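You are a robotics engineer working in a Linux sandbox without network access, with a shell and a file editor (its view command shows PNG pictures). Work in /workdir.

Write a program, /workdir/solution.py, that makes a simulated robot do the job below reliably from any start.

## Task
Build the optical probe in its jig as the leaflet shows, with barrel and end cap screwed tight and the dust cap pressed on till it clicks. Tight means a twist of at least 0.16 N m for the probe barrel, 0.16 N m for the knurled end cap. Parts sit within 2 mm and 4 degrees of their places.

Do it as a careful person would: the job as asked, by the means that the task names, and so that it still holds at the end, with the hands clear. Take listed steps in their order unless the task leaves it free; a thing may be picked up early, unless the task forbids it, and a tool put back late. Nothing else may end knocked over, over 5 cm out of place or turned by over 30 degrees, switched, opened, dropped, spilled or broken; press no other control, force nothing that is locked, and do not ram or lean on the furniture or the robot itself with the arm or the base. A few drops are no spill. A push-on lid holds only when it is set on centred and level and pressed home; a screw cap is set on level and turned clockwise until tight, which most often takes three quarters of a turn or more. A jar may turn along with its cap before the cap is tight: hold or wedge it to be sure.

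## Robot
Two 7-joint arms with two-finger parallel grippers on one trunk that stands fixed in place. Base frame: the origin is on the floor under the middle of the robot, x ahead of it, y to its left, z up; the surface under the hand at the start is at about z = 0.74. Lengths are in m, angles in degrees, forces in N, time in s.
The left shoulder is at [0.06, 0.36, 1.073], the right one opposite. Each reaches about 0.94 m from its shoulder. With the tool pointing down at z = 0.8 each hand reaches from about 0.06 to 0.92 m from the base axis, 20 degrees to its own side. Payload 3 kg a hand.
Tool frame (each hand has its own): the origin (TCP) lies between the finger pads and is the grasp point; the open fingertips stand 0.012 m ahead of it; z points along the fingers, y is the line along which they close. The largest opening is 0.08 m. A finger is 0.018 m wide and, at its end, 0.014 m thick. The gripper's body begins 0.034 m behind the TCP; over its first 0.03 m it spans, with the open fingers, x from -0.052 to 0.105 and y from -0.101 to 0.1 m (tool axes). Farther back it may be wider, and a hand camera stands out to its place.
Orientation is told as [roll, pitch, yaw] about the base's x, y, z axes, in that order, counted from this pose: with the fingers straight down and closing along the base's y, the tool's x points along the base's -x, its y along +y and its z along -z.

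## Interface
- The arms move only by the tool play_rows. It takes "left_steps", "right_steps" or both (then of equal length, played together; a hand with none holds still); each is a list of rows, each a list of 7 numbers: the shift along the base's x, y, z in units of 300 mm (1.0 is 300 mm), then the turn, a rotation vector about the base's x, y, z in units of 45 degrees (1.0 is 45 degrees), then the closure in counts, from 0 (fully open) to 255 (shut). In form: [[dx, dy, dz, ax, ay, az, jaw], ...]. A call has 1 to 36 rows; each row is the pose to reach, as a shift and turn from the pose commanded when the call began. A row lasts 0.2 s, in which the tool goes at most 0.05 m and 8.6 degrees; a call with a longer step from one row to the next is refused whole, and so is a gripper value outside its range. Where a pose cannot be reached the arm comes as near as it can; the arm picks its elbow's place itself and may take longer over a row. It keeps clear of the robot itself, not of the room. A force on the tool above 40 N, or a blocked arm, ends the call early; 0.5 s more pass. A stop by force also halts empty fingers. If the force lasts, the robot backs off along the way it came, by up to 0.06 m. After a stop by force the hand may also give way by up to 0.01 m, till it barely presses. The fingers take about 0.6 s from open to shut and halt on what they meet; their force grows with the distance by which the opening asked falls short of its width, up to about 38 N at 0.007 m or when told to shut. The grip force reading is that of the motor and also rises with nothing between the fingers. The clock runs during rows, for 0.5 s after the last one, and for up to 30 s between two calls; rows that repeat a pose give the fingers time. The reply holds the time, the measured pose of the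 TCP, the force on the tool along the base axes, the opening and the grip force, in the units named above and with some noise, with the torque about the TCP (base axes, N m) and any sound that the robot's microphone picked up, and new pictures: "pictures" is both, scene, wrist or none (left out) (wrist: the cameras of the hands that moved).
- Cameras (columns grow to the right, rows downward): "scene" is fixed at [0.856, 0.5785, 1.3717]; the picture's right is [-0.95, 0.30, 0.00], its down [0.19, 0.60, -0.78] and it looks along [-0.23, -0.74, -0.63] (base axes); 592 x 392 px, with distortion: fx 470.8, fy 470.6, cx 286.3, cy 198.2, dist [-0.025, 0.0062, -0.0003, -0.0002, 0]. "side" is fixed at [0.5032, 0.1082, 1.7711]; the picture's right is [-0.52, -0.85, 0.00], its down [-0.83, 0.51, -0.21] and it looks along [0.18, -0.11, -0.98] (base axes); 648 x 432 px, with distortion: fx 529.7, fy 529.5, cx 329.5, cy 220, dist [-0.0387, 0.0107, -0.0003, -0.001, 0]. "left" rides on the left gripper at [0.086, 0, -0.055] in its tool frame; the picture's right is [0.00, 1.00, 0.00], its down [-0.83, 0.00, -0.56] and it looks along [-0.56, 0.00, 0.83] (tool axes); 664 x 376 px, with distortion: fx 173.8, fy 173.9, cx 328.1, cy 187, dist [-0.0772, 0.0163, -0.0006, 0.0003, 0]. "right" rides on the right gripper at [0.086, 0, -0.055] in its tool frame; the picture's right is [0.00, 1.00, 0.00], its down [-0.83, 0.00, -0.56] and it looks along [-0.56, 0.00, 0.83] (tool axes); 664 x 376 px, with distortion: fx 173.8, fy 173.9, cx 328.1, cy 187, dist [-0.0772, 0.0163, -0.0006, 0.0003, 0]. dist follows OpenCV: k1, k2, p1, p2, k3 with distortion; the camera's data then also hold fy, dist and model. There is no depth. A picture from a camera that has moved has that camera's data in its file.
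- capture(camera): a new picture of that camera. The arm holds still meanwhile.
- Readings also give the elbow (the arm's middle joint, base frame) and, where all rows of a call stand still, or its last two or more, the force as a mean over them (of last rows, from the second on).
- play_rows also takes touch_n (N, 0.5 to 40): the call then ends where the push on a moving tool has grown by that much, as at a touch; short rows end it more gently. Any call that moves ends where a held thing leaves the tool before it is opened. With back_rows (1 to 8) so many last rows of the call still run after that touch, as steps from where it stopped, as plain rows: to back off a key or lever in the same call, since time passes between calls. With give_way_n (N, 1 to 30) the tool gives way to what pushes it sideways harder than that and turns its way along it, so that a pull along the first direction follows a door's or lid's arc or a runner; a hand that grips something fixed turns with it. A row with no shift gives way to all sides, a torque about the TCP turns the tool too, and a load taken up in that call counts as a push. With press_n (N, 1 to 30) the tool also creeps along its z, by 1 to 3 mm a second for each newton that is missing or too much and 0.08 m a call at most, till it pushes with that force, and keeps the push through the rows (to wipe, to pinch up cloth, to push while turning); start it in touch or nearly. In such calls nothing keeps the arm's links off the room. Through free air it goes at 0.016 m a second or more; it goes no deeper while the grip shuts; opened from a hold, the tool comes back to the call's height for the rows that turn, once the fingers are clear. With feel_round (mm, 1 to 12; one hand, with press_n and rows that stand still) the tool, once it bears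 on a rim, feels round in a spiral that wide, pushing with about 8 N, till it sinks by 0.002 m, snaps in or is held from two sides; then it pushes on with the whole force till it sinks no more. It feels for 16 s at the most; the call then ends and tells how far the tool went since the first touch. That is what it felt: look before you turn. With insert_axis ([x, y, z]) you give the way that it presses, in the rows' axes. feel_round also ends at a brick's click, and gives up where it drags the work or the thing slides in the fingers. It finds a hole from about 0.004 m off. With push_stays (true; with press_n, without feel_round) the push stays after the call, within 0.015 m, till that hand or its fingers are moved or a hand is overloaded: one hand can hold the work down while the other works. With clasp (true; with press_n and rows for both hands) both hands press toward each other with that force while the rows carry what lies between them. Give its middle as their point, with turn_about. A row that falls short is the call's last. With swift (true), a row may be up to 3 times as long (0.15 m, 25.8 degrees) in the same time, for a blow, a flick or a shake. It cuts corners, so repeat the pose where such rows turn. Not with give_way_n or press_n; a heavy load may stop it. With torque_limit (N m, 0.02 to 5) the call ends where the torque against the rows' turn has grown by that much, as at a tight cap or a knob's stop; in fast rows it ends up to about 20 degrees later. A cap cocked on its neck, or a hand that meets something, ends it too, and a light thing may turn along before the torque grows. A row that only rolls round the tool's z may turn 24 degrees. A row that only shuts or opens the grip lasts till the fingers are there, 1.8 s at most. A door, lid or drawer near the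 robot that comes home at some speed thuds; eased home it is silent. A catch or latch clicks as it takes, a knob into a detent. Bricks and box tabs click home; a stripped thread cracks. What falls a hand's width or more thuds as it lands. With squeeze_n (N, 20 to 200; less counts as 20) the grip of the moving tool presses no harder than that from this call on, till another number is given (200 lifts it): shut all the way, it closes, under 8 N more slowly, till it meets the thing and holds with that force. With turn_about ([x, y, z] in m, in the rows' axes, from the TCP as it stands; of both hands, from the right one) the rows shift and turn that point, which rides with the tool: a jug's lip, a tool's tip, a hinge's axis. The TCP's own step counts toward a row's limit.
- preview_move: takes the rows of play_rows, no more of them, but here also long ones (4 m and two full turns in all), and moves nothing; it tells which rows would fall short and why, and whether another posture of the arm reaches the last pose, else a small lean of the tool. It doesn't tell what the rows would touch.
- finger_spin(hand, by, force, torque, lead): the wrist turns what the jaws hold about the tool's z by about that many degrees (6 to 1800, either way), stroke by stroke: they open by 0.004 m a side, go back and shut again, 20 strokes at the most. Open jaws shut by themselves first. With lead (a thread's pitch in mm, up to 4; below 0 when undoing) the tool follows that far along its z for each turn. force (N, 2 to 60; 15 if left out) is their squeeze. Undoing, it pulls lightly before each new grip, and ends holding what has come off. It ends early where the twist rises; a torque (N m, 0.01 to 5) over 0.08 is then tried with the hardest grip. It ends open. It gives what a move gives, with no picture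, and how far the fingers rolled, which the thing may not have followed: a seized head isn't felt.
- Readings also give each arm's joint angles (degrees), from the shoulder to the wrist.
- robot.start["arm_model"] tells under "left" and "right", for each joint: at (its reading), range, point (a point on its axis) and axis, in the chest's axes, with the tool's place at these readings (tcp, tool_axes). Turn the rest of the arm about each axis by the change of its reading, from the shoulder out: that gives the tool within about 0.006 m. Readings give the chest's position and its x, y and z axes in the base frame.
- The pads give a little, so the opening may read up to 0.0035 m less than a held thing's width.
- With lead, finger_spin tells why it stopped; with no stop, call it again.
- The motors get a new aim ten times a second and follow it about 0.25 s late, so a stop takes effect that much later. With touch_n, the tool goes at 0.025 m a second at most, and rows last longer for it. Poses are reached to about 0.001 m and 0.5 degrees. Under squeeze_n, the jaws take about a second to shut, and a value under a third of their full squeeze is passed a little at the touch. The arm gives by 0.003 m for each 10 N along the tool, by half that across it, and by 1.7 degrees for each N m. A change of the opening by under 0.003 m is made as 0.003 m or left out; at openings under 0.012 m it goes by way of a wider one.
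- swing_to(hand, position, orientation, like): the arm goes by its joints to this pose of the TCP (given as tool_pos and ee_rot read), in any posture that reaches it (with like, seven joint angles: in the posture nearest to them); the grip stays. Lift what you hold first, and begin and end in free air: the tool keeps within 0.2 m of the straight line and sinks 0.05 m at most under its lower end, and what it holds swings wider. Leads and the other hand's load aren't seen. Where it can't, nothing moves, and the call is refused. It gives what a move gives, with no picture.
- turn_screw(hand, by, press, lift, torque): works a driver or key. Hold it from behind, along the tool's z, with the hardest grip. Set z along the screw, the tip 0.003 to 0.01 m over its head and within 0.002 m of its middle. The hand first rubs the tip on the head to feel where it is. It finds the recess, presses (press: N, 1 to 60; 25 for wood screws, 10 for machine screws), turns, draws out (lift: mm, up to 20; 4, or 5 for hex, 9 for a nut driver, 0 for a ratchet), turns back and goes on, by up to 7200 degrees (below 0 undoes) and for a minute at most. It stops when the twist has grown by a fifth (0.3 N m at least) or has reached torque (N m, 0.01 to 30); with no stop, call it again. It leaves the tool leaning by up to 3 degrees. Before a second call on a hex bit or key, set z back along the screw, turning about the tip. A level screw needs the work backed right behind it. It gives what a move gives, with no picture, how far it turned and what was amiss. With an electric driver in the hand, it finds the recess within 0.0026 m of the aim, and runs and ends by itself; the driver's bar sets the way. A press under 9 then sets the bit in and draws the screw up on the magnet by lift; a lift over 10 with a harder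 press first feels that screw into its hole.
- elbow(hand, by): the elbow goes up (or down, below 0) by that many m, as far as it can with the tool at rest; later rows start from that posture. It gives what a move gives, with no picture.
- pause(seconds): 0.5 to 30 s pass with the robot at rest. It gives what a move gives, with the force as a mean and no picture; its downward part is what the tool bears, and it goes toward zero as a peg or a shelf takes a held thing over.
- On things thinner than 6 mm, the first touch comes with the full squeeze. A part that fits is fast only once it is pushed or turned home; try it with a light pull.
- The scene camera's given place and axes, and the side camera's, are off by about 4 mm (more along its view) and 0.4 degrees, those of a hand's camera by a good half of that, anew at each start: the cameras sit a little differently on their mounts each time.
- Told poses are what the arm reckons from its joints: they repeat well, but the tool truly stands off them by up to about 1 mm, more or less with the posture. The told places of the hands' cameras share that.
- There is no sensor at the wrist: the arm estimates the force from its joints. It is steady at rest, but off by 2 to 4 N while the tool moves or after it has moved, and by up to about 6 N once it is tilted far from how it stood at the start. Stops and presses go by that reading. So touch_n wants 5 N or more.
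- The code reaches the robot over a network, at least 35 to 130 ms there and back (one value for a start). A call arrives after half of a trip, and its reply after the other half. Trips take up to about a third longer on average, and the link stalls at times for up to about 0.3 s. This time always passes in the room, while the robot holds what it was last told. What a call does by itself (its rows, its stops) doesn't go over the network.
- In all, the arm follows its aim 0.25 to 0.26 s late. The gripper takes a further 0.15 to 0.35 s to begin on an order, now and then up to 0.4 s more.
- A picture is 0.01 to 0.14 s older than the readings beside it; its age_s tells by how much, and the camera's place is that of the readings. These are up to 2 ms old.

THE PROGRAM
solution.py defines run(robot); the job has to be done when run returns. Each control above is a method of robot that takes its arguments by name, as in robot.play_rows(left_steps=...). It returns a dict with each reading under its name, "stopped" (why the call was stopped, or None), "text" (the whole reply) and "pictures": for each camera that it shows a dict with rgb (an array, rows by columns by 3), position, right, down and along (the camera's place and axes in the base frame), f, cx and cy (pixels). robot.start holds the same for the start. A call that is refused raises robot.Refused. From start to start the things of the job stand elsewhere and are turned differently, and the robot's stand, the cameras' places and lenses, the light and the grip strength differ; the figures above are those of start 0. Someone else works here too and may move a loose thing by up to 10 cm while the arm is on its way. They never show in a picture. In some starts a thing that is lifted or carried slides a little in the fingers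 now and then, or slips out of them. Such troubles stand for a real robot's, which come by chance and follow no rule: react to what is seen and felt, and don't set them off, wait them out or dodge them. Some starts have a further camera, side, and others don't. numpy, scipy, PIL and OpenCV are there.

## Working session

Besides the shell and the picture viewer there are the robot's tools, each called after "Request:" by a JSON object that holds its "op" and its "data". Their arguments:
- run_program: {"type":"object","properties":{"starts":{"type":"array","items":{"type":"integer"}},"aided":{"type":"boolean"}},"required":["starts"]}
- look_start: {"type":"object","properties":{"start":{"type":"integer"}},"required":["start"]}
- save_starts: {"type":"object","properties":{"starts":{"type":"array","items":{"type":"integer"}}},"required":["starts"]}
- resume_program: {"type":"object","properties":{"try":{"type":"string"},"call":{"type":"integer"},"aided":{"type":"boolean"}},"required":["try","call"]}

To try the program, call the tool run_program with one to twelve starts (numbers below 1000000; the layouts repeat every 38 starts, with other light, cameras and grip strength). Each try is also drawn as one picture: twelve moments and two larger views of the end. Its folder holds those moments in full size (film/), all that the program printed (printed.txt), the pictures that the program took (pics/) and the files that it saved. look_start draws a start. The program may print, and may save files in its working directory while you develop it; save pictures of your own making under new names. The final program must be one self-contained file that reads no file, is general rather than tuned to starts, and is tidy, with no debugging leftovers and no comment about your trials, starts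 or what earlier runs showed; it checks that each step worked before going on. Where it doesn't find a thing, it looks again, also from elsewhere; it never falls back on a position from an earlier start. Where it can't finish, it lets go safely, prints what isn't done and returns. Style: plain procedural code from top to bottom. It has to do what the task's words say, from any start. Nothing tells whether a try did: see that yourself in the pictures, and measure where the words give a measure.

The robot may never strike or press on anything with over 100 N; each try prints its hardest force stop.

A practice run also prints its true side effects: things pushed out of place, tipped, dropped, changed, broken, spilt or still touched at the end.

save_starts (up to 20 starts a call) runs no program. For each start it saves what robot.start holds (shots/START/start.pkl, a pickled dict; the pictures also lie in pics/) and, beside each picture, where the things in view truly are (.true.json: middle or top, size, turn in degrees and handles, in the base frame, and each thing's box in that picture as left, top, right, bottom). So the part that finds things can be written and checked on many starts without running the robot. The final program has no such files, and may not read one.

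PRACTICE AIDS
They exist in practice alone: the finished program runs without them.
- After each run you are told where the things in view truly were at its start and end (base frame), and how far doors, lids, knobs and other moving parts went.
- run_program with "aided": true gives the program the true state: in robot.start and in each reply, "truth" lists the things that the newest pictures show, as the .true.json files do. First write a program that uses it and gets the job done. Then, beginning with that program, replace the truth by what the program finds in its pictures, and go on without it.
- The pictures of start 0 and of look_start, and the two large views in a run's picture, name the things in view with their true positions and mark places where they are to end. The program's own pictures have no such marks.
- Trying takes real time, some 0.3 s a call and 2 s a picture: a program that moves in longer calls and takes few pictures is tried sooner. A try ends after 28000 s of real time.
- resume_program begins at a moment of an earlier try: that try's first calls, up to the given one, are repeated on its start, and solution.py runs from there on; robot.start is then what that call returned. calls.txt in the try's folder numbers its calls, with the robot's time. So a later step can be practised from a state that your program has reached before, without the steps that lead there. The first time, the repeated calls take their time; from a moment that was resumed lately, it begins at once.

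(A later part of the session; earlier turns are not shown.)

```bash
cd /workdir && cat src/b_pictures.py src/c_finding.py
```

```text
# ---------------------------------------------------------------- pictures

def mounted(view, error):
    """The view with its camera shifted and turned on the mount by `error`."""
    place, axes = view["told"]
    return {**view, "place": place + axes @ error[:3], "axes": axes @ Rotation.from_rotvec(error[3:]).as_matrix()}


def project(view, points):
    q = (points - view["place"]) @ view["axes"]
    depth = np.maximum(q[..., 2], 0.01)
    x, y = np.clip(q[..., 0] / depth, -4, 4), np.clip(q[..., 1] / depth, -4, 4)
    k1, k2, p1, p2, k3 = view["dist"]
    r = x * x + y * y
    g = 1 + r * (k1 + r * (k2 + r * k3))
    return view["centre"] + view["focal"] * np.stack(
        [x * g + 2 * p1 * x * y + p2 * (r + 2 * x * x), y * g + p1 * (r + 2 * y * y) + 2 * p2 * x * y], -1)


def read(image, pixels, kind=cv2.INTER_LINEAR):
    """The image's values at a 2-D array of pixel places; zero outside of it."""
    pixels = pixels.astype(np.float32)
    return cv2.remap(image, pixels[..., 0], pixels[..., 1], kind)


def blank(mask, view, points, margin):
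    """Blanks the convex outline of the points in the mask."""
    hull = cv2.convexHull(np.clip(project(view, points), -2000, 2000).round().astype(np.int32))
    cv2.fillConvexPoly(mask, hull, 0)
    cv2.polylines(mask, [hull], True, 0, margin)


def make_view(picture, error, fingers):
    """A hand camera's picture with its geometry, its edges and its colours against the table's."""
    u, _, vt = np.linalg.svd(np.column_stack([picture["right"], picture["down"], picture["along"]]))
    rgb = picture["rgb"].astype(np.float32)
    view = mounted({"told": (np.array(picture["position"], float), u @ vt), "rgb": rgb,
                    "focal": np.array([picture["f"], picture["fy"]]), "dist": np.array(picture["dist"], float),
                    "centre": np.array([picture["cx"], picture["cy"]])}, error)
    view["open"] = np.zeros(rgb.shape[:2], np.float32)
    view["open"][3:int(0.82 * len(rgb)), 3:-3] = 1
    for points in fingers:
        blank(view["open"], view, points, 3)

    soft = cv2.GaussianBlur(rgb, (0, 0), 1.0)
    table = project(view, table_grid(view["place"], 0.25, 0.01))
    bare = read(soft, table)[read(view["open"], table) > 0.99]
    logs = np.log((soft + 10) / (np.median(bare, 0) + 10))
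    red, blue, light = logs[..., 0] - logs[..., 1], logs[..., 2] - logs[..., 1], logs.mean(2)
    hue, strength = np.degrees(np.arctan2(blue, red)), np.hypot(red, blue)
    paint = {name: np.clip((strength - 0.13) / 0.1, 0, 1) * np.exp(-(wrapped(hue - h) / 20) ** 4) for name, h in HUES.items()}
    paint["blue"] *= np.clip((strength - 0.12 + 0.3 * np.minimum(light, 0)) / 0.1, 0, 1)
    paint["teal"] = np.clip((0.14 * np.minimum(light, 0) - red - 0.01) / 0.06, 0, 1) * (blue > 0)
    paint["black"] = np.clip((-light - 0.45) / 0.25, 0, 1) * np.clip((0.55 - strength) / 0.15, 0, 1) * (1 - paint["teal"] / 2)
    paint["grey"] = np.clip((light + 0.95) / 0.25, 0, 1) * np.clip((0.25 - strength) / 0.1, 0, 1)
    paint["glass"] = np.maximum(paint["teal"], 0.45 * paint["black"])
    paint["not black"], paint["not teal"] = 1 - paint["black"], 1 - paint["teal"]
    view["paint"], view["light"] = paint, light

    # Edge strength with the doubled angle of its direction, so that light-dark equals dark-light.
    sharp = soft - 0.7 * cv2.GaussianBlur(rgb, (0, 0), 3.5)
    gx, gy = (cv2.Sobel(sharp, cv2.CV_32F, dx, 1 - dx) / 8 for dx in (1, 0))
    xx, yy, xy = (gx * gx).sum(2), (gy * gy).sum(2), (gx * gy).sum(2)
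    view["grain"] = float(np.median((xx + yy)[view["open"] > 0]))
    view["edges"] = np.dstack([xx - yy, 2 * xy]) / (xx + yy + 6 * view["grain"] + 6)[..., None]
    paint["ribs"] = paint["grey"] * np.clip(cv2.GaussianBlur(np.linalg.norm(view["edges"], axis=2), (0, 0), 2) / 0.2 - 1, 0, 1)
    return view


def table_grid(centre, half, step, z=TABLE):
    ticks = np.arange(-half, half + step / 2, step)
    x, y = np.meshgrid(centre[0] + ticks, centre[1] + ticks, indexing="ij")
    return np.stack([x, y, np.full_like(x, z)], -1)


def nearest_edges(view, pixels, normals, reach):
    """For each pixel, how far along its normal the best edge lies, and that edge's weight."""
    ticks = np.arange(-reach - 2.5, reach + 2.6, 0.25)
    along = normals @ [[0, 1], [-1, 0]]
    lines = sum(read(view["rgb"], (pixels + side * along)[:, None] + ticks[:, None] * normals[:, None],
                     cv2.INTER_CUBIC) for side in (-1, 0, 1)) / 3
    lines = cv2.GaussianBlur(lines, (17, 1), 2.4)
    slope = np.linalg.norm(np.gradient(lines, 0.25, axis=1), axis=2)
    peak = (slope >= np.roll(slope, 1, 1)) & (slope >= np.roll(slope, -1, 1)) & (np.abs(ticks) <= reach)
    best = np.clip((peak * slope * (1 - 0.5 * (ticks / reach) ** 2)).argmax(1), 1, len(ticks) - 2)
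    line = np.arange(len(pixels))
    before, top, after = slope[line, best - 1], slope[line, best], slope[line, best + 1]
    shift = ticks[best] + 0.125 * np.clip((before - after) / np.minimum(before - 2 * top + after, -1e-6), -1, 1)
    return shift, peak[line, best] * top ** 2 / (top ** 2 + 12 * view["grain"] + 20)


def in_picture(view, points, tangents):
    """Pixels of outline points and the outline's normals there."""
    pixels = project(view, points)
    return pixels, unit(project(view, points + 1e-4 * tangents) - pixels + 1e-12) @ [[0, 1], [-1, 0]]


def hidden(name, pose, points, eye):
    """Which points the part covers, seen from `eye`."""
    steps = np.r_[np.arange(1, 20, 1.5), np.arange(20, 130, 5)] * MM
    rays = (points[:, None] + steps[:, None] * unit(eye - points)[:, None] - pose[0]) / MM
    z = rays @ pose[1]
    r = np.sqrt(np.maximum((rays ** 2).sum(2) - z * z, 0))
    return np.any([(r > inner + 0.1 if inner else True) & (r < outer - 0.1) & (z > low + 0.1) & (z < high - 0.1)
                   for inner, outer, low, high, _ in TUBES[name]], axis=(0, 2))


def outline(name, pose, eye, rims=None, spacing=2.5):
    """Points and tangents of the part's visible edges: its rims and the sides of its tubes."""
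    foot, axis = pose
    points, tangents = [], []
    for radius, height in rims or RIMS[name]:
        out = spokes(axis, int(2 * np.pi * radius / spacing))
        points.append(foot + (height * axis + radius * out) * MM)
        tangents.append(np.cross(axis, out))
    toward = eye - foot - axis * ((eye - foot) @ axis)
    for _, outer, low, high, _ in [] if rims else TUBES[name]:
        cosine = outer * MM / max(np.linalg.norm(toward), 1e-6)
        for side in (-1, 1) if cosine < 0.8 else ():
            out = cosine * unit(toward) + side * np.sqrt(1 - cosine ** 2) * np.cross(axis, unit(toward))
            heights = np.arange(low + spacing / 2, high, spacing / np.sqrt(1 - (unit(eye - foot) @ axis) ** 2))
            points.append(foot + (heights[:, None] * axis + outer * out) * MM)
            tangents.append(np.tile(axis, (len(heights), 1)))
    points, tangents = np.vstack(points), np.vstack(tangents)
    seen = ~hidden(name, pose, points, eye)
    return points[seen], tangents[seen]


def skin(view, name, pose):
    """The paints that must show, each with its points: on the tubes, and round a black part."""
    foot, axis = pose
    out = spokes(axis, 12)
    faces = []
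    for inner, outer, low, high, paint in TUBES[name]:
        circles = [((inner + outer) / 2, high + 0.2), ((inner + outer) / 2, low - 0.2)]
        circles += [(outer, z) for z in np.linspace(low, high, 3 + int((high - low) / 15))[1:-1]]
        points = np.vstack([foot + (z * axis + r * out) * MM for r, z in circles])
        faces.append((paint, points[~hidden(name, pose, points, view["place"])]))
    if TUBES[name][0][4] == "black":
        hull = hull_of(name, pose) - middle(name, pose)
        rim = cv2.convexHull(project(view, middle(name, pose) + hull).astype(np.float32), returnPoints=False)
        faces += [("not black", middle(name, pose) + 1.3 * arc) for arc in np.array_split(hull[rim.ravel()], 4)]
    return [(paint, points) for paint, points in faces if len(points) > 3]


def match(view, name, pose, shifts):
    """How well the part, moved by each of the shifts, agrees with the picture (0 to 1)."""
    points, tangents = outline(name, pose, view["place"], spacing=4)
    _, normals = in_picture(view, points, tangents)
    doubled = np.stack([normals[:, 0] ** 2 - normals[:, 1] ** 2, 2 * normals[:, 0] * normals[:, 1]], 1)
    pixels = project(view, points + shifts[:, None])
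    shown = read(view["open"], pixels)
    edges = (shown * (read(view["edges"], pixels) * doubled).sum(2)).sum(1) / np.maximum(shown.sum(1), 0.7 * len(points))
    paints = []
    for paint, face in skin(view, name, pose):
        pixels = project(view, face + shifts[:, None])
        shown = read(view["open"], pixels)
        paints.append(((shown * read(view["paint"][paint], pixels)).sum(1) + 1) / (shown.sum(1) + 1))
    return (np.maximum(edges, 0) + 0.15) / 1.15 * np.clip((np.min(paints, 0) - 0.2) / 0.5, 0.01, 1)


def moved(name, pose, change):
    """The pose shifted by change[:3] and turned about its middle by change[3:]."""
    axis = Rotation.from_rotvec(change[3:]).apply(pose[1])
    return middle(name, pose) + change[:3] - axis * HEIGHT[name] / 2, axis


def fit(views, name, pose, freedoms, rims=None, reaches=(3, 2, 1.5)):
    """Fits the outline to the edges; `freedoms` are rows of six by which the pose may change.

    Returns the pose and the share of the outline that lies on an edge.
    """
    freedoms = np.array(freedoms, float)
    for reach in reaches:
        centre = middle(name, pose)
        found = []
        for view in views:
            points, tangents = outline(name, pose, view["place"], rims, spacing=1.5)
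            pixels, normals = in_picture(view, points, tangents)
            shift, weight = nearest_edges(view, pixels, normals, reach)
            shown = read(view["open"], pixels[None])[0] > 0.99
            motions = [free[:3] + np.cross(free[3:], points - centre) for free in freedoms]
            slopes = np.stack([((project(view, points + 1e-5 * m) - pixels) * normals).sum(1) / 1e-5
                               for m in motions], 1)
            found.append((slopes[shown], shift[shown], weight[shown]))
        slopes, shift, weight = (np.concatenate(part) for part in zip(*found))
        step = np.zeros(len(freedoms))
        for scale in (reach, reach / 2, reach / 3, reach / 4):
            trust = weight / (1 + ((shift - slopes @ step) / scale) ** 2) ** 2
            normal = slopes.T @ (slopes * trust[:, None])
            step = np.linalg.solve(normal + np.diag(1e-3 * np.diag(normal) + 1), slopes.T @ (trust * shift))
        pose = moved(name, pose, step @ freedoms)
    return pose, float(np.sum(weight * (np.abs(shift - slopes @ step) < 0.6)) / max(len(weight), 20))


# ---------------------------------------------------------------- finding things in a view

FLAT = np.eye(6)[[0, 1]]
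FLAT_AND_YAW = np.eye(6)[[0, 1, 5]]


def best_shift(view, name, pose, half, step):
    shifts = table_grid((0, 0), half, step, 0).reshape(-1, 3)
    scores = match(view, name, pose, shifts)
    return float(scores.max()), (pose[0] + shifts[scores.argmax()], pose[1])


def best_of(found):
    return max(found, key=lambda one: one[0], default=(0, None))


def polish(view, name, pose):
    """The score and pose after fitting the part, on its level, to the edges nearby."""
    pose, _ = fit([view], name, pose, FLAT if abs(pose[1][2]) > 0.99 else FLAT_AND_YAW)
    return float(match(view, name, pose, np.zeros((1, 3)))[0]), pose


def search(view, name, place, tilt):
    """The score and best pose near `place` of the part resting on the table at this tilt."""
    pixel = np.linalg.norm(view["place"] - at_height(place, TABLE)) / view["focal"][0]
    half = 0.3 * HEIGHT[name] + 0.012
    step = max(1.4 * pixel, half / 10)
    blurred = {**view, "edges": cv2.GaussianBlur(view["edges"], (0, 0), 0.4 * step / pixel)}
    rough = [best_shift(blurred, name, resting(name, place, leaning(azimuth, tilt)), half, step)
             for azimuth in range(0, 360 if tilt % 180 else 1, 12)]
    score, first = best_of(rough)
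    found = []
    for score, pose in (score, first), best_of(one for one in rough if one[1][1][:2] @ first[1][:2] < 0):
        if score > 0.15:
            turns = [leaning(bearing(pose[1]) + turn, tilt) for turn in (range(-9, 10, 3) if tilt % 180 else [0])]
            _, pose = best_of(best_shift(view, name, resting(name, middle(name, pose), axis), 1.5 * step, step / 4)
                              for axis in turns)
            found.append(polish(view, name, pose))
    return best_of(found)


def leaflet_points(leaflet, across, up):
    """Points on the leaflet's face, from the middle of its lower edge to the right and up."""
    x, y, yaw = (np.asarray(value)[..., None] for value in leaflet)
    back, cos, sin = up * np.sin(LEAFLET_LEAN), np.cos(np.radians(yaw)), np.sin(np.radians(yaw))
    x, y = x + back * cos + across * sin, y + back * sin - across * cos
    return np.stack([x, y, np.broadcast_to(TABLE + up * np.cos(LEAFLET_LEAN), x.shape)], -1)


def find_leaflet(views):
    """Place and yaw of the leaflet's lower edge and a score, from the pictures printed on it."""
    marks = [("dark", [(u, v) for u in (100, 108, 173, 181) for v in (18, 33, 62, 77)] + [(19, 50), (19, 62), (19, 74)]),
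             ("paper", [(u, v) for u in (88, 194) for v in (18, 48, 77)] + [(u, 6) for u in (100, 140, 180)]
              + [(u, v) for u in (-5, 45) for v in (55, 75)] + [(124, 48), (156, 48)]),
             ("orange", [(140, 48), (-82, 50), (-82, 57), (-52, 86)]),
             ("green", [(-171, 146), (-150, 146), (-160, 140)]), ("purple", [(-11, 146), (10, 146), (0, 140)])]
    paints = [{**view["paint"], "dark": np.clip(-view["light"] / 0.3, 0, 1),
               "paper": view["paint"]["grey"] * np.clip(view["light"] / 0.3 + 1, 0, 1)} for view in views]
    best = np.array([0.88, -0.1, 0.0])
    for spans, steps in [((0.2, 0.3, 15), (0.008, 0.008, 3)), ((0.012, 0.012, 3), (0.002, 0.002, 0.5))]:
        grid = np.meshgrid(*[b + np.arange(-s, s + d / 2, d) for b, s, d in zip(best, spans, steps)], indexing="ij")
        tries = [values.reshape(len(values), -1) for values in grid]
        total = 0
        for paint, spots in marks:
            points = leaflet_points(tries, *(np.array(spots).T * MM))
            likeness = shown = 0
            for view, images in zip(views, paints):
                pixels = project(view, points.reshape(len(points), -1, 3))
                visible = read(view["open"], pixels)
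                likeness, shown = likeness + read(images[paint], pixels) * visible, shown + visible
            total = total + (likeness / np.maximum(shown, 1)).reshape(points.shape[:3]).mean(2) / len(marks)
        best = np.array([values.ravel()[total.argmax()] for values in tries])
    return total.max(), best


def find_jig(view):
    """A score and the rough middle of the jig: a dark socket in a light boss on a blue-grey plate."""
    places = table_grid(view["place"], 0.22, 0.003, BOSS_TOP)

    def around(image, radius, drop=0.0):
        return np.array([read(image, project(view, places + radius * out - drop * UP)) for out in spokes(UP, 12)])

    contrast = np.sort(around(view["light"], 0.025), 0)[2] - around(view["light"], 0.01).max(0)
    plate = around(view["paint"]["teal"], 0.042, 0.024).mean(0)
    score = np.maximum(contrast, 0) * plate * around(view["open"], 0.03).min(0)
    return score.max(), places.reshape(-1, 3)[score.argmax()]


def hexagon(width, yaw, count):
    """Points on the sides of a level hexagon about the origin, and the sides' outward normals."""
    out = heading(np.repeat(yaw + 60.0 * np.arange(6), count))
    return width * (out / 2 + np.tile(np.linspace(-0.22, 0.22, count), 6)[:, None] * np.cross(UP, out)), out


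def boss_edges(centre, yaw):
    """Points on the jig's socket and on the rim round it, with normals into the light face."""
    sides, out = hexagon(SOCKET, yaw, 8)
    return centre + np.vstack([sides, BOSS * spokes(UP, 48)]), np.vstack([out, -spokes(UP, 48)])


def fit_socket(views, centre):
    """The socket's middle and yaw, the camera's error on the hand, and the misfit in pixels."""
    def contrast(view, yaw):
        points, out = boss_edges(centre, yaw)
        dark, light = (read(view["light"], project(view, points + shifts[:, None] + d * out)) for d in (-MM, MM))
        return np.clip(light - dark, -0.3, 0.3).mean(1)

    def misfit(x):
        points, _ = boss_edges(at_height(x, BOSS_TOP), x[2])
        gaps = [weight * (((project(mounted(view, x[4:]), points) - pixels) * normals).sum(1) + x[3])
                for view, (pixels, normals, weight) in zip(views, sights)]
        return np.concatenate(gaps + [x[4:7] / 0.005, x[7:] / 0.005])

    shifts = table_grid((0, 0), 0.014, 0.001, 0).reshape(-1, 3)
    scores = np.array([[contrast(view, yaw) for view in views] for yaw in range(0, 60, 5)])
    turn = scores.max(2).sum(1).argmax()
    x = np.r_[centre[:2], 5.0 * turn, np.zeros(7)]  # middle, yaw, the edges' blur, the camera's error
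    guesses = [(view, boss_edges(centre + shifts[score.argmax()], x[2])) for view, score in zip(views, scores[turn])]
    for reach in (5, 2, 1.5):
        sights = []
        for view, (points, out) in guesses:
            pixels, normals = in_picture(view, points, np.cross(UP, out))
            shift, weight = nearest_edges(view, pixels, normals, reach)
            sights.append((pixels + shift[:, None] * normals, normals, weight * read(view["open"], pixels[None])[0]))
        result = least_squares(misfit, x, loss="soft_l1", f_scale=reach / 8, x_scale=np.r_[MM, MM, 1, 1, [MM] * 6],
                               max_nfev=15)
        x = result.x
        guesses = [(mounted(view, x[4:]), boss_edges(at_height(x, BOSS_TOP), x[2])) for view in views]
    return at_height(x, BOSS_TOP), x[2], x[4:], float(np.percentile(np.abs(result.fun), 75))


def hex_scores(view, pose, yaws):
    """For each yaw of the nose's flats, how well its hexagonal end agrees with the view's edges."""
    scores = []
    for yaw in yaws:
        sides, out = hexagon(HEX, yaw, 12)
        corners = np.repeat(HEX / np.sqrt(3) * heading(yaw + 30 + 60.0 * np.arange(6)), 6, 0)
        points = pose[0] + np.vstack([sides, corners + np.tile(np.linspace(2, 12, 6), 6)[:, None] * MM * UP])
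        toward = unit(at_height(view["place"] - pose[0], 0))
        facing = np.r_[out @ toward > 0.25, unit(corners) @ toward > 0]
        facing &= ~hidden(NOSE, pose, points + 1.5 * MM * unit(at_height((points - pose[0]).T, 0 * facing).T), view["place"])
        pixels, normals = in_picture(view, points, np.vstack([np.cross(UP, out), np.tile(UP, (36, 1))]))
        doubled = np.stack([normals[:, 0] ** 2 - normals[:, 1] ** 2, 2 * normals[:, 0] * normals[:, 1]], 1)
        scores.append((read(view["edges"], pixels[None])[0] * doubled).sum(1)[facing].mean())
    return np.array(scores)


def in_sight(view, place):
    """Whether the view shows this place of the table whole and steeply enough."""
    corners = at_height(place, TABLE + 0.02) + 0.022 * spokes(UP, 6)
    return (apart(view["place"], place) < 1.05 * (view["place"][2] - TABLE)
            and read(view["open"], project(view, corners)[None]).min() > 0.99)


def free_table(view, known):
    """A mask of the view without the leaflet, the jig and the known parts."""
    mask = view["open"].copy()
    for across in np.arange(-0.213, 0.2, 0.0426):
        strip = leaflet_points(state["leaflet"], across + np.repeat([0, 0.0426], 4), np.tile([0, 0.1, 0.2, 0.31], 2))
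        blank(mask, view, strip, 5)
    blank(mask, view, at_height(state["jig"], TABLE) + PLATE * box((-1, 1), (-1, 1), (0, 1)) / MM, 3)
    blank(mask, view, np.vstack([state["jig"] - drop * UP + BOSS * spokes(UP, 12) for drop in (0, 0.024)]), 5)
    for name, pose in {**state["built"], **known}.items():
        blank(mask, view, hull_of(name, pose), 5)
    return mask


def find_part(view, name, mask):
    """The score and pose of the best likeness of the part within the mask."""
    view = {**view, "edges": view["edges"] * mask[..., None]}
    _, radius, _, high, paint = min(TUBES[name], key=lambda tube: tube[4] == "grey")
    places = table_grid(view["place"], 1.1 * (view["place"][2] - TABLE), 0.002, TABLE + 0.8 * min(high, 40) * MM)

    def spread(image, mm):
        return cv2.GaussianBlur(read(image, project(view, places)), (0, 0), mm / 2)

    densities = []
    if paint != "grey":
        densities.append(spread(view["paint"][paint] * mask, 0.6 * radius) - spread(view["paint"][paint] * mask, 2 * radius))
    if TUBES[name][0][4] == "grey" and (paint == "grey" or len(state["rests"][name]) > 1):
        # On a round thing the edges run all ways, so that their doubled angles cancel.
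        densities.append(spread(np.linalg.norm(view["edges"], axis=2), 14) - np.linalg.norm(spread(view["edges"], 14), axis=2) - 0.08)
    found = []
    for density in densities:
        peaks = (density >= cv2.dilate(density, np.ones((15, 15)))) & (density > 0.04)
        candidates = [place for place in places[peaks][np.argsort(-density[peaks])] if read(mask, project(view, place)[None, None]) > 0]
        found += [search(view, name, place, tilt) for place in candidates[:4] for tilt in state["rests"][name]]
    return best_of((score, pose) for score, pose in found if pose and in_sight(view, middle(name, pose)))


def update_map(views):
    """Confirms the loose parts that should be in the views, and searches them for the missing ones."""
    loose, names = state["loose"], [name for name in ORDER if name not in PLAIN] + PLAIN
    for name, pose in list(loose.items()):
        others = {other: loose[other] for other in loose if other != name}
        showing = [view for view in views if in_sight(view, middle(name, pose))
                   and read(free_table(view, others), project(view, hull_of(name, pose))[None]).mean() > 0.5]
        score, seen = best_of(polish(view, name, best_shift(view, name, pose, 0.008, 0.001)[1]) for view in showing)
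        if score > SEEN:
            loose[name] = seen
        elif showing:
            state["last"][name] = middle(name, loose.pop(name))
    for name in names:
        if name not in loose and name not in state["built"] and name not in state["held"].values():
            score, pose = best_of(find_part(view, name, free_table(view, loose)) for view in views)
            if score > SEEN:
                loose[name] = pose
```

```bash
cd /workdir && cat src/d_arms.py
```

```text
# ---------------------------------------------------------------- room and reach

SIDE = {"left": 1, "right": -1}
CAMERA = np.array([0.086, 0.0, -0.055])
BODY = np.vstack([box((-30, 30), (-101, 101), (-160, -34), 13), box((-52, -30), (-16, 16), (-80, -45), 10),
                  box((30, 72), (-8, 8), (-95, -55), 10), box((68, 105), (-14, 14), (-74, -36), 10)]
                 + [0.047 * spokes(UP, 16) - back * UP for back in np.arange(0.1, 0.3, 0.02)])


def axes_of(stance):
    return Rotation.from_euler("yz", [stance[4], stance[3]], degrees=True).as_matrix() @ np.diag([-1.0, 1, -1])


def raised(stance, by):
    return stance + [0, 0, by, 0, 0]


def shoulder(hand):
    return np.array([0.06, 0.36 * SIDE[hand], 1.073])


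def fingers(opening):
    """Points on each finger's end and on its root, in the tool frame."""
    end = box((-9, 9), (0, 14), (-8, 12), 7)
    root = np.vstack([box((-9, 9), (8, 17), (-9, -8), 7), box((-12, 12), (0, 28), (-34, -30), 7)])
    return [(points + [0, opening / 2, 0]) * [1, side, 1] for points in (end, root) for side in (-1, 1)]


def wrist_and_elbow(hand, stance):
    """Where they stand with the elbow up, or None if the arm cannot take this stance with ease."""
    along = axes_of(stance)[:, 2]
    outward = unit(at_height(stance[:3] - shoulder(hand), 0))
    wrist = stance[:3] - 0.207 * along - 0.088 * outward
    for _ in range(3):
        span, line = np.linalg.norm(wrist - shoulder(hand)), unit(wrist - shoulder(hand))
        ahead = (span ** 2 + 0.327 ** 2 - 0.393 ** 2) / (2 * span)
        elbow = shoulder(hand) + ahead * line + np.sqrt(max(0.327 ** 2 - ahead ** 2, 0)) * unit(UP - line[2] * line)
        bend = unit(wrist - elbow) - (unit(wrist - elbow) @ along) * along
        wrist = stance[:3] - 0.207 * along - 0.088 * unit(bend)
    twist = SIDE[hand] * (bearing(outward) - stance[3])
    if 0.24 < np.linalg.norm(wrist - shoulder(hand)) < 0.712 and bend @ outward > 0.15 and -102 < twist < 192:
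        return wrist, elbow
    return None


def distances(points, parts):
    """How far each point is from the nearest of the leaflet, the jig and the parts."""
    x, y, yaw = state["leaflet"]
    back, across, up = ((points - [x, y, TABLE]) @ np.array([heading(yaw), heading(yaw + 90), UP]).T).T
    front = up * np.sin(LEAFLET_LEAN) - back * np.cos(LEAFLET_LEAN)
    gaps = [np.max([front, -back, np.abs(across) - 0.21, up - 0.265], 0) - 0.005,
            np.linalg.norm(np.maximum(np.abs(points - at_height(state["jig"], TABLE)) - PLATE, 0), axis=1)]
    shapes = [(pose, RADIUS[name], HEIGHT[name]) for name, pose in parts.items()]
    for (foot, axis), radius, height in shapes + [((state["jig"], -UP), BOSS, BOSS_TOP - TABLE)]:
        z = (points - foot) @ axis
        r = np.sqrt(np.maximum(((points - foot) ** 2).sum(1) - z * z, 0))
        gaps.append(np.hypot(np.maximum(r - radius, 0), np.maximum(np.abs(z - height / 2) - height / 2, 0)))
    return np.min(gaps, 0)


def room(hand, stance, opening, load=(), floor=0.003, parts=None):
    """The least gap round the hand, its load and its forearm; -1 if out of reach or too low."""
    arm = wrist_and_elbow(hand, stance)
    points = stance[:3] + np.vstack([BODY, *fingers(opening), *load]) @ axes_of(stance).T
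    if arm is None or points[:, 2].min() < TABLE + floor or arm[0][2] < TABLE + 0.11:
        return -1.0
    parts = {**state["built"], **state["loose"]} if parts is None else parts
    forearm = np.vstack([np.linspace(stance[:3] - 0.207 * axes_of(stance)[:, 2], arm[0], 4), np.linspace(*arm, 12)])
    return min(distances(points, parts).min(), distances(forearm, parts).min() - 0.075)


def yaws_at(hand, place, step=15):
    return bearing(place[:3] - shoulder(hand)) - SIDE[hand] * np.arange(-90.0, 181, step)


# ---------------------------------------------------------------- moving

def call(control, **arguments):
    """Runs one control of the robot and keeps its readings."""
    try:
        reply = getattr(state["robot"], control)(**arguments)
    except state["robot"].Refused as refusal:
        raise Trouble(f"the robot refused {control}: {refusal}") from refusal
    state["now"].update(reply)
    return reply


def tool(hand):
    """The measured place and axes of the hand's TCP."""
    turn = Rotation.from_euler("xyz", state["now"][hand + "_ee_rot"], degrees=True)
    return np.array(state["now"][hand + "_tool_pos"]), turn.as_matrix() @ np.diag([-1.0, 1, -1])


def opening_of(hand):
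    return state["now"][hand + "_opening"]


def stance_of(hand):
    place, axes = tool(hand)
    mid = bearing(place - shoulder(hand)) - 45 * SIDE[hand]
    return np.r_[place, mid + wrapped(bearing(axes[:, 1]) - 90 - mid), np.degrees(np.arctan2(axes[2, 0], -axes[2, 2]))]


def rows_to(hand, stances):
    place, axes = tool(hand)
    return [np.r_[(stance[:3] - place) / 0.3, Rotation.from_matrix(axes_of(stance) @ axes.T).as_rotvec(degrees=True) / 45]
            for stance in stances]


def play(hand, rows, **options):
    """Plays rows of shift and turn; returns why they were stopped, if they were."""
    steps = [[*map(float, row), state["jaw"][hand]] for row in rows]
    stopped = call("play_rows", **{hand + "_steps": steps}, **options)["stopped"]
    check_hold(hand, stopped)
    return stopped


def check_hold(hand, stopped):
    name = state["held"].get(hand)
    if name and ("left the tool" in (stopped or "") or opening_of(hand) < WIDTH[name] - 0.012):
        del state["held"][hand]
        state["last"][name], state["rests"][name] = tool(hand)[0], RESTS[name]
        raise Trouble(f"the {name} slipped out of the fingers")


def between(start, end, step=0.04):
    count = max(np.linalg.norm(end[:3] - start[:3]) / step, np.linalg.norm(end[3:] - start[3:]) / (190 * step), 1)
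    return list(np.linspace(start, end, 1 + int(np.ceil(count))))


def follow(hand, stances):
    """Moves through the stances and comes to rest in the last."""
    for first in range(0, len(stances), 20):
        stretch = stances[first:first + 20]
        stopped = play(hand, rows_to(hand, stretch + stretch[-1:] * 2))
        if stopped or np.linalg.norm(tool(hand)[0] - stretch[-1][:3]) > 0.008:
            raise Trouble(f"the {hand} hand did not get there ({stopped or 'out of reach'})")


def settle(hand, stance):
    """Takes out what is left of the way to the stance."""
    for _ in range(4):
        row = rows_to(hand, [stance])[0]
        if np.linalg.norm(row[:2]) * 0.3 < 0.3 * MM and abs(row[2]) * 0.3 < MM and np.abs(row[3:]).max() * 45 < 0.35:
            break
        play(hand, [row] * 3)


def shift(hand, by, step=0.02, **options):
    """Moves the hand straight by a vector; returns why it was stopped, if it was."""
    count = 1 + int(np.linalg.norm(by) / step)
    return play(hand, [np.r_[by * (k + 1) / count / 0.3, 0, 0, 0] for k in range(count)], **options)


def set_jaws(hand, opening):
    state["jaw"][hand] = int(round(255 * (1 - min(opening, 0.08) / 0.08)))
    play(hand, [np.zeros(6)] * 2)


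def route(hand, start, goal, opening, load=()):
    """Stances that lead up, across at the least safe height and down; None if there are none."""
    for z in np.arange(max(start[2], goal[2]), 1.2, 0.015):
        ends = raised(start, z - start[2]), raised(goal, z - goal[2])
        if all(room(hand, stance, opening, load, 0.06) > 0.014 for stance in between(*ends, 0.02)[::-1]):
            return between(start, ends[0])[1:] + between(*ends) + between(ends[1], goal)
    return None


def travel(hand, goal):
    other = "left" if hand == "right" else "right"
    if goal[1] * SIDE[hand] < 0.5 and tool(other)[0][1] * SIDE[other] < 0.45:
        park(other)
    load = [hull_of(state["held"][hand], state["grasp"])] if hand in state["held"] else []
    stances = route(hand, stance_of(hand), goal, opening_of(hand), load)
    if stances is None:
        raise Trouble(f"there is no free way for the {hand} hand")
    follow(hand, stances)


def park(hand):
    travel(hand, np.array([0.42, 0.55 * SIDE[hand], 1.0, 0, 0]))


def look(hand):
    picture = call("capture", camera=hand)["pictures"][hand]
    place, axes = tool(hand)
    return make_view(picture, state["error"][hand], [place + points @ axes.T for points in fingers(opening_of(hand))])
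```

```bash
cd /workdir && cat src/e_steps.py src/f_build.py dev/hooks.py dev/build.sh
```

```text
# ---------------------------------------------------------------- looking for things

def survey_stances(offset=0.0):
    return [(hand, np.array([x - offset, y + offset, 0.97, 0, 0])) for hand, x, y in [
        ("left", 0.47, 0.22), ("left", 0.72, 0.22), ("right", 0.72, -0.1), ("right", 0.47, -0.1),
        ("right", 0.47, -0.42), ("right", 0.72, -0.42)]]


def survey():
    """Finds the leaflet, the jig and the parts from above; the hands stay clear of all meanwhile."""
    views = []
    for offset in (0.0, 0.05):
        for hand, stance in survey_stances(offset):
            other = "left" if hand == "right" else "right"
            if tool(other)[0][1] * SIDE[other] < 0.45:
                follow(other, between(stance_of(other), np.array([0.42, 0.55 * SIDE[other], 1.0, 0, 0])))
            follow(hand, between(stance_of(hand), stance))
            views.append(look(hand))
        leaflet_score, state["leaflet"] = find_leaflet(views)
        jig_score, state["jig"] = best_of(map(find_jig, views))
        if leaflet_score > 0.3 and jig_score > 0.2:
            update_map(views)
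            return
    raise Trouble("the jig and the leaflet were not found")


def viewpoint(place, yaw, height, aside=0.012):
    """The stance that puts the camera at this height over the place, a little to one side."""
    stance = np.r_[place + height * UP, yaw, 0]
    stance[:3] -= axes_of(stance) @ (CAMERA - [aside, 0, 0])
    return stance


def look_at(place, height):
    """Looks down on the place, with the right hand if it can."""
    for hand, rise, aside in [(hand, rise, aside) for aside in (0.012, 0.05, 0.1) for rise in (0, 0.04, 0.08, 0.14)
                              for hand in ("right", "left")]:
        for yaw in sorted(yaws_at(hand, place), key=lambda yaw: abs(yaw - stance_of(hand)[3])):
            stance = viewpoint(place, yaw, height + rise, aside)
            if room(hand, stance, 0.08, floor=0.055) > 0.015:
                travel(hand, stance)
                return look(hand)
    raise Trouble("no camera gets over that place")


def measure_jig():
    """Views the socket from several sides, which also tells how the right camera sits on the hand."""
    for height in (0.1, 0.12, 0.14):
        views = []
        for yaw, aside in [(0, 0.012), (0, 0.086), (75, 0.012), (150, 0.012), (150, 0.086)]:
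            stance = viewpoint(state["jig"], yaw, height, aside)
            if room("right", stance, 0.08) > 0.01:
                travel("right", stance)
                call("pause", seconds=0.5)
                views.append(look("right"))
        if len(views) > 2:
            centre, yaw, error, misfit = fit_socket(views, state["jig"])
            if misfit < 0.5:
                state["jig"], state["socket yaw"], state["error"]["right"] = centre, yaw, error
                return
    raise Trouble("the jig's socket could not be measured")


def hunt(name):
    """Looks for a missing part: where it last was, and then all over the table."""
    if name in state["last"]:
        update_map([look_at(at_height(state["last"].pop(name), TABLE), 0.2)])
    for offset in (0.0, 0.06, -0.05):
        if name in state["loose"]:
            return
        views = []
        for hand, stance in survey_stances(offset)[::-1]:
            if room(hand, stance, 0.08) > 0.015:
                travel(hand, stance)
                views.append(look(hand))
        update_map(views)
        if name not in state["loose"]:
            state["rests"][name] = RESTS[name]
            update_map(views)
    if name not in state["loose"]:
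        raise Trouble(f"the {name} was not found")


def locate(name):
    """The part's pose, as seen from close above."""
    for _ in range(5):
        if name not in state["loose"]:
            hunt(name)
        hull = hull_of(name, state["loose"][name])
        place = at_height(middle(name, state["loose"][name]), hull[:, 2].max())
        view = look_at(place, 0.11)
        update_map([view])
        if name in state["loose"] and apart(middle(name, state["loose"][name]), place) < 0.02:
            if state["rests"][name] != (0,):
                state["loose"][name] = best_of(search(view, name, place, tilt) for tilt in state["rests"][name])[1]
            return state["loose"][name]
    raise Trouble(f"the {name} could not be made out")


# ---------------------------------------------------------------- taking and putting down

def jaw_gap(name):
    return min(WIDTH[name] + 0.024, 0.08)


def grip_point(name, pose):
    if upright(pose) or name == BARREL:
        return pose[0] + pose[1] * GRIP[name] * MM + (0 if upright(pose) else 0.002) * UP
    _, _, low, high, _ = max(TUBES[name], key=lambda tube: tube[1])
    along = GRIP[name] * MM + 0.001 if abs(pose[1][2]) < 0.7 else (low + high) / 2 * MM
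    point = pose[0] + pose[1] * along + 0.004 * UP
    return at_height(point, max(point[2], TABLE + 0.018))


def grasps(hand, name, pose, tilts, parts=None):
    """The stances in which the hand can take the part, the best first."""
    point = grip_point(name, pose)
    yaws = yaws_at(hand, point) if abs(pose[1][2]) > 0.99 else bearing(pose[1]) + 180.0 * np.arange(-2, 3)
    found = []
    for stance in (np.r_[point, yaw, tilt] for yaw in yaws for tilt in tilts):
        gap = room(hand, stance, jaw_gap(name), parts=parts)
        if gap > 0.004:
            turn = abs(stance[3] - stance_of(hand)[3]) + abs(stance[3])
            found.append((abs(stance[4]) + turn / 30 + 5000 * max(0.011 - gap, 0), stance))
    return [stance for _, stance in sorted(found, key=lambda one: one[0])]


def into_tool(place, axes, pose):
    return (pose[0] - place) @ axes, pose[1] @ axes


def out_of_tool(place, axes, grasp):
    return place + axes @ grasp[0], axes @ grasp[1]


def held_pose(hand):
    return out_of_tool(*tool(hand), state["grasp"])


def seen_in_hand(hand, view, grasp):
    """Fits the held part, which can slide between the pads and swing about their line."""
    place, axes = tool(hand)
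    freedoms = [np.r_[axis, 0, 0, 0] for axis in axes.T] + [np.r_[0, 0, 0, axes[:, 1]]]
    pose, share = fit([view], state["held"][hand], out_of_tool(place, axes, grasp), freedoms, reaches=(4, 3, 2, 1.5))
    return into_tool(place, axes, pose), share


def take(hand, name, stance):
    """Grips the part in this stance, making sure on the way that it is still there."""
    pose = state["loose"][name]
    above = hull_of(name, pose)[:, 2].max() + 0.025 - stance[2]
    set_jaws(hand, jaw_gap(name))
    travel(hand, raised(stance, above))
    score, seen = best_shift(look(hand), name, pose, 0.008, 0.001)
    if score < 0.6 * SEEN or apart(seen[0], pose[0]) > 0.006:
        raise Trouble(f"the {name} is no longer where it was")
    settle(hand, raised(stance, above))
    if shift(hand, -above * UP, 0.005, touch_n=9):
        raise Trouble(f"the hand met something beside the {name}")
    set_jaws(hand, 0)
    if abs(opening_of(hand) - WIDTH[name] + 0.0015) > 0.004:
        raise Trouble(f"the {name} is not between the fingers")
    foot, axis = into_tool(*tool(hand), state["loose"].pop(name))
    state["held"][hand], state["grasp"] = name, (foot * [1, 0, 1], unit(axis * [1, 0, 1]))
    state["first seen"] = seen_in_hand(hand, look(hand), state["grasp"])


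def slide(hand, view):
    """Corrects the grasp by how far the part has slid since it was taken; returns that, in m."""
    name, (before, share_before) = state["held"][hand], state["first seen"]
    after, share = seen_in_hand(hand, view, before)
    state["slide"] = (after[0] - before[0], angle_between(after[1], before[1]), share, share_before)
    return np.linalg.norm(after[0] - before[0])


def let_go(hand, rise):
    """Opens the jaws a little and lifts the hand off the part."""
    name = state["held"].pop(hand)
    set_jaws(hand, WIDTH[name] + 0.016)
    shift(hand, rise * UP)


def spots_for(hand, name, grasp, tilt, near):
    """Stances that put the held part on free table in easy reach of the right hand, nearest first."""
    others = {other: pose for other, pose in {**state["built"], **state["loose"]}.items() if other != name}
    spots = table_grid((0.6, -0.2), 0.45, 0.03, TABLE + 0.02).reshape(-1, 3)
    span = np.linalg.norm((spots - shoulder("right"))[:, :2], axis=1)
    spots = spots[(spots[:, 0] > 0.41) & (spots[:, 1] > -0.56) & (span > 0.42) & (span < 0.7)
                  & (np.linalg.norm(spots - state["jig"], axis=1) > 0.19)]
    gaps = distances(spots, others) - max(RADIUS[name], HEIGHT[name] / 2)
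    for spot in sorted(spots[gaps > 0.025], key=lambda spot: apart(spot, near)):
        sideways = abs(tilt) > 25 or (axes_of([0, 0, 0, 0, tilt]) @ grasp[1])[2] < 0.9
        for yaw in sorted(yaws_at(hand, spot, 180 if sideways else 30), key=lambda yaw: abs(yaw - near[3])):
            axes = axes_of([0, 0, 0, yaw, tilt])
            pose = resting(name, spot, axes @ grasp[1])
            stance = np.r_[pose[0] - axes @ grasp[0], yaw, tilt]
            if room(hand, stance, WIDTH[name] + 0.016, parts=others) > 0.015:
                yield stance


def put_down(hand, stance):
    """Lowers the held part onto the table by feel and lets it go."""
    name = state["held"][hand]
    travel(hand, raised(stance, 0.012))
    if not shift(hand, -0.02 * UP, 0.001, touch_n=6) and tool(hand)[0][2] > stance[2]:
        raise Trouble(f"the {name} did not reach the table")
    pose = held_pose(hand)
    tilt = min(RESTS[name], key=lambda tilt: abs(tilt - angle_between(pose[1], UP)) - 30 * (tilt == 0))
    let_go(hand, hull_of(name, pose)[:, 2].max() + 0.03 - tool(hand)[0][2])
    state["loose"][name] = resting(name, middle(name, pose), leaning(bearing(pose[1]), tilt))


def moves_for(name, pose):
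    """Hands with stances to take and to put down, those first that turn the part most toward upright."""
    slant = angle_between(pose[1], UP)
    goal = 0 if slant < 125 else 90
    turns = [slant - goal - short for short in ((0, 5) if goal or name == BARREL else (0, 8, 16))] if slant > 5 else []
    options = [(hand, stance) for hand in ("right", "left") for stance in grasps(hand, name, pose, range(-40, 61, 10))]
    for turn in turns + [0]:
        choices = []
        for rank, (hand, stance) in enumerate(options):
            tilt = stance[4] - turn * (1 if pose[1] @ heading(stance[3]) > 0 else -1)
            choices.append((max(abs(tilt), 1.5 * abs(stance[4])) + rank / 10, hand, stance, tilt))
        for _, hand, stance, tilt in sorted(choices, key=lambda one: one[0]):
            if abs(tilt) < 80:
                grasp = into_tool(stance[:3], axes_of(stance), pose)
                for _, target in zip(range(3), spots_for(hand, name, grasp, tilt, stance)):
                    yield hand, stance, target


def move_aside(name, pose):
    """Puts the part where the right hand gets at it well, and turns it upright or toward that."""
    for hand, stance, target in moves_for(name, pose):
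        state["loose"].pop(name)
        load = [hull_of(name, into_tool(stance[:3], axes_of(stance), pose))]
        way = route(hand, stance, target, WIDTH[name], load)
        state["loose"][name] = pose
        if way:
            take(hand, name, stance)
            state["rests"][name] = (0,) if upright(pose) else RESTS[name]
            put_down(hand, target)
            return
    raise Trouble(f"there is no way to take the {name}")


def fetch(name):
    """Ends with the part upright in the right hand, gripped from straight above."""
    for _ in range(5):
        pose = locate(name)
        straight = grasps("right", name, pose, [0]) if upright(pose) else []
        if straight:
            take("right", name, straight[0])
            return
        move_aside(name, pose)
    raise Trouble(f"the {name} could not be stood upright within reach")


# ---------------------------------------------------------------- building

def seat_of(name):
    """The foot of the part once it is home."""
    if name == NOSE:
        return state["jig"] - SINK[name] * MM * UP
    below = ORDER[ORDER.index(name) - 1]
    return top_of(below, state["built"][below]) - SINK[name] * MM * UP


def bring_over(name, yaw, gap):
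    """Holds the part's foot this far above the mouth that it goes into."""
    axes = axes_of([0, 0, 0, yaw, 0])
    stance = np.r_[seat_of(name) + (SINK[name] * MM + gap) * UP - axes @ state["grasp"][0], yaw, 0]
    travel("right", stance)
    settle("right", stance)


def left_to_go(name):
    return held_pose("right")[0][2] - seat_of(name)[2]


def press(force, rows, **options):
    return play("right", [np.zeros(6)] * rows, press_n=force, **options)


def push_in(name, short):
    """Presses the part down to within `short` of its seat, feeling for the mouth if it stands on the rim."""
    for _ in range(6):
        before = left_to_go(name)
        press(10, int(np.clip(6 + (before - short) / 0.003, 8, 24)))
        if left_to_go(name) < short:
            return
        if left_to_go(name) > before - 0.002:
            press(12, 3, feel_round=3)
    raise Trouble(f"the {name} did not go in")


def hex_yaw():
    """The hand's yaw, nearest to straight, at which the held nose's flats line up with the socket's."""
    turns, scores = np.arange(0, 60, 0.5), 0
    for gap in (0.05, 0.02):
        bring_over(NOSE, 0, gap)
        scores = scores + hex_scores(look("right"), held_pose("right"), turns + stance_of("right")[3])
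    return wrapped(state["socket yaw"] - turns[scores.argmax()], 60)


def confirm(name):
    """Looks at the top of the stack for the part in its seat, and notes where exactly it sits."""
    pose = seat_of(name), UP
    view = look_at(top_of(name, pose), 0.1)
    score, pose = polish(view, name, best_shift(view, name, pose, 0.003, 0.0005)[1])
    if score < SEEN or apart(pose[0], state["jig"]) > 0.003:
        raise Trouble(f"the {name} does not show in its seat")
    state["built"][name] = fit([view], name, pose, FLAT, RIMS[name][:2])[0]


def mount(name):
    fetch(name)
    bring_over(name, hex_yaw() if name == NOSE else 0, 0.004)
    slide("right", look("right"))
    if name == BARREL:
        raise SystemExit
    push_in(name, 0.002)
    let_go("right", 0.04)
    confirm(name)


def make_safe():
    """Frees the hands after a step went wrong: a held part goes back on the table."""
    for hand in SIDE:
        if hand in state["held"]:
            name, stance = state["held"][hand], stance_of(hand)
            put_down(hand, next(spots_for(hand, name, state["grasp"], stance[4], stance)))
        elif tool(hand)[0][2] < 0.96:
            set_jaws(hand, max(opening_of(hand) + 0.012, 0.06))
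            shift(hand, 0.05 * UP)


def run(robot):
    state.update(robot=robot, now=dict(robot.start), jaw={hand: 0 for hand in SIDE}, held={}, built={}, loose={},
                 last={}, error={hand: np.zeros(6) for hand in SIDE},
                 rests={name: (91,) if name == BARREL else (0,) for name in ORDER})
    survey()
    measure_jig()
    for name in ORDER:
        for attempt in range(4):
            try:
                mount(name)
                break
            except Trouble as trouble:
                print(trouble)
                make_safe()
        else:
            return


# ================================================================ development hooks
import pickle as _pk, time as _time, functools as _ft, sys as _sys
np.set_printoptions(suppress=True, precision=4, linewidth=200)
_log = open('log.txt', 'w'); _depth = [0]; _T = {}; _n = [0]
def _w(*a): print('%7.1f %3d' % (state['now']['t'], _n[0]), '  ' * _depth[0], *a, file=_log, flush=True)
def _f(v):
    if isinstance(v, dict): return '<view>' if 'rgb' in v else '{..}'
    if isinstance(v, (tuple, list)): return '(' + ' '.join(_f(x) for x in v[:6]) + ')'
    if isinstance(v, np.ndarray): return '[' + ' '.join('%.4g' % round(float(x), 4) for x in v.ravel()[:6]) + ']'
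    if isinstance(v, float): return '%.4g' % v
    return str(v)
def _wrap(name, after=None):
    fn = globals()[name]
    def w(*a, **k):
        _w(name, *map(_f, a), *(f'{x}={y}' for x, y in k.items())); _depth[0] += 1
        try: r = fn(*a, **k)
        except Trouble as t:
            if not getattr(t, 'told', 0): _w('TROUBLE', t); t.told = 1
            raise
        finally: _depth[0] -= 1
        extra = after(r, *a) if after else ''
        if r is not None and not isinstance(r, dict) or extra: _w('  ->', _f(r) if not isinstance(r, dict) else '', extra)
        return r
    globals()[name] = w
_call = call
def call(control, **a):
    r = _call(control, **a); _n[0] += 1
    for t in r.get('truth') or []: _T[t['name']] = t
    if control == 'capture' and a['camera'] in SIDE:
        p = dict(r['pictures'][a['camera']]); h = a['camera']
        p['dev'] = dict(hand=h, tool=tool(h), opening=opening_of(h), truth=r.get('truth'), by=_sys._getframe(2).f_code.co_name,
                        state={k: (dict(v) if isinstance(v, dict) else v) for k, v in state.items() if k not in ('robot', 'now')})
        del p['rgb']; _pk.dump(p, open('v%03d.pkl' % _n[0], 'wb'))
    snd = {k: v for k, v in r.items() if 'sound' in k or 'heard' in k}
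    if r.get('stopped') and 'as much as was asked' not in r['stopped'] or snd: _w('  !', control, (r.get('stopped') or '')[:150], snd or '')
    if control == 'finger_spin': _w('  spin', {k: v for k, v in r.items() if not k.startswith(('left', 'chest', 'right_j', 'right_e', 'text', 'pictures', 'truth'))})
    return r
def _err(name, pose):
    t = _T.get(name)
    if not t or pose is None: return ''
    return 'truth err %s tilt %s/%.0f' % (((middle(name, pose) - t['centre']) * 1000).round(1), t['tilt'], angle_between(pose[1], UP)) + (' az %.0f' % wrapped(bearing(pose[1]) - t['yaw']) if t['tilt'] > 20 else '')
def _st(h='right'): return '%s F%s o=%.4f' % (_f(stance_of(h)), state['now'][h + '_contact_force'], opening_of(h))
_after = dict(locate=lambda r, n: _err(n, r), survey=lambda r: ' '.join(n.split()[-2][:4] + ':' + ('%.0f' % (1000 * apart(middle(n, state['loose'][n]), _T[n]['centre'])) if n in _T else 'ok') if n in state['loose'] else n + ':MISSING' for n in ORDER),
              measure_jig=lambda r: '%s %.1f %s' % (state['jig'], state['socket yaw'], (state['error']['right'] * 1000).round(1)),
              take=lambda r, h, n, s: 'grasp %s seen %s o=%.4f' % (_f(state['grasp']), _f(state['first seen']), opening_of(h)),
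              slide=lambda r, *a: _f(state.get('slide')), press=lambda r, *a: 'togo %.1f %s' % (1000 * left_to_go(state['held']['right']), _st()) if 'right' in state['held'] else _st(),
              hex_yaw=lambda r: 'truth %.1f' % wrapped(state['socket yaw'] - _T[NOSE]['yaw'] + stance_of('right')[3], 60) if NOSE in _T else '',
              confirm=lambda r, n: 'off %s %s' % (((state['built'][n][0] - state['jig'])[:2] * 1000).round(2), _err(n, state['built'][n])))
for _name in 'survey measure_jig hunt locate take slide put_down move_aside fetch push_in press hex_yaw confirm mount make_safe screw_down press_on review_stack clear_round_jig wiggle'.split():
    if _name in globals(): _wrap(_name, _after.get(_name))
#!/bin/bash
cd /workdir; cat src/[a-y]_*.py > dev/core.py
if [ "$1" = final ]; then cp dev/core.py solution.py; else cat dev/core.py dev/hooks.py "$@" > solution.py; fi
python3 -m py_compile solution.py && rm -rf __pycache__
```

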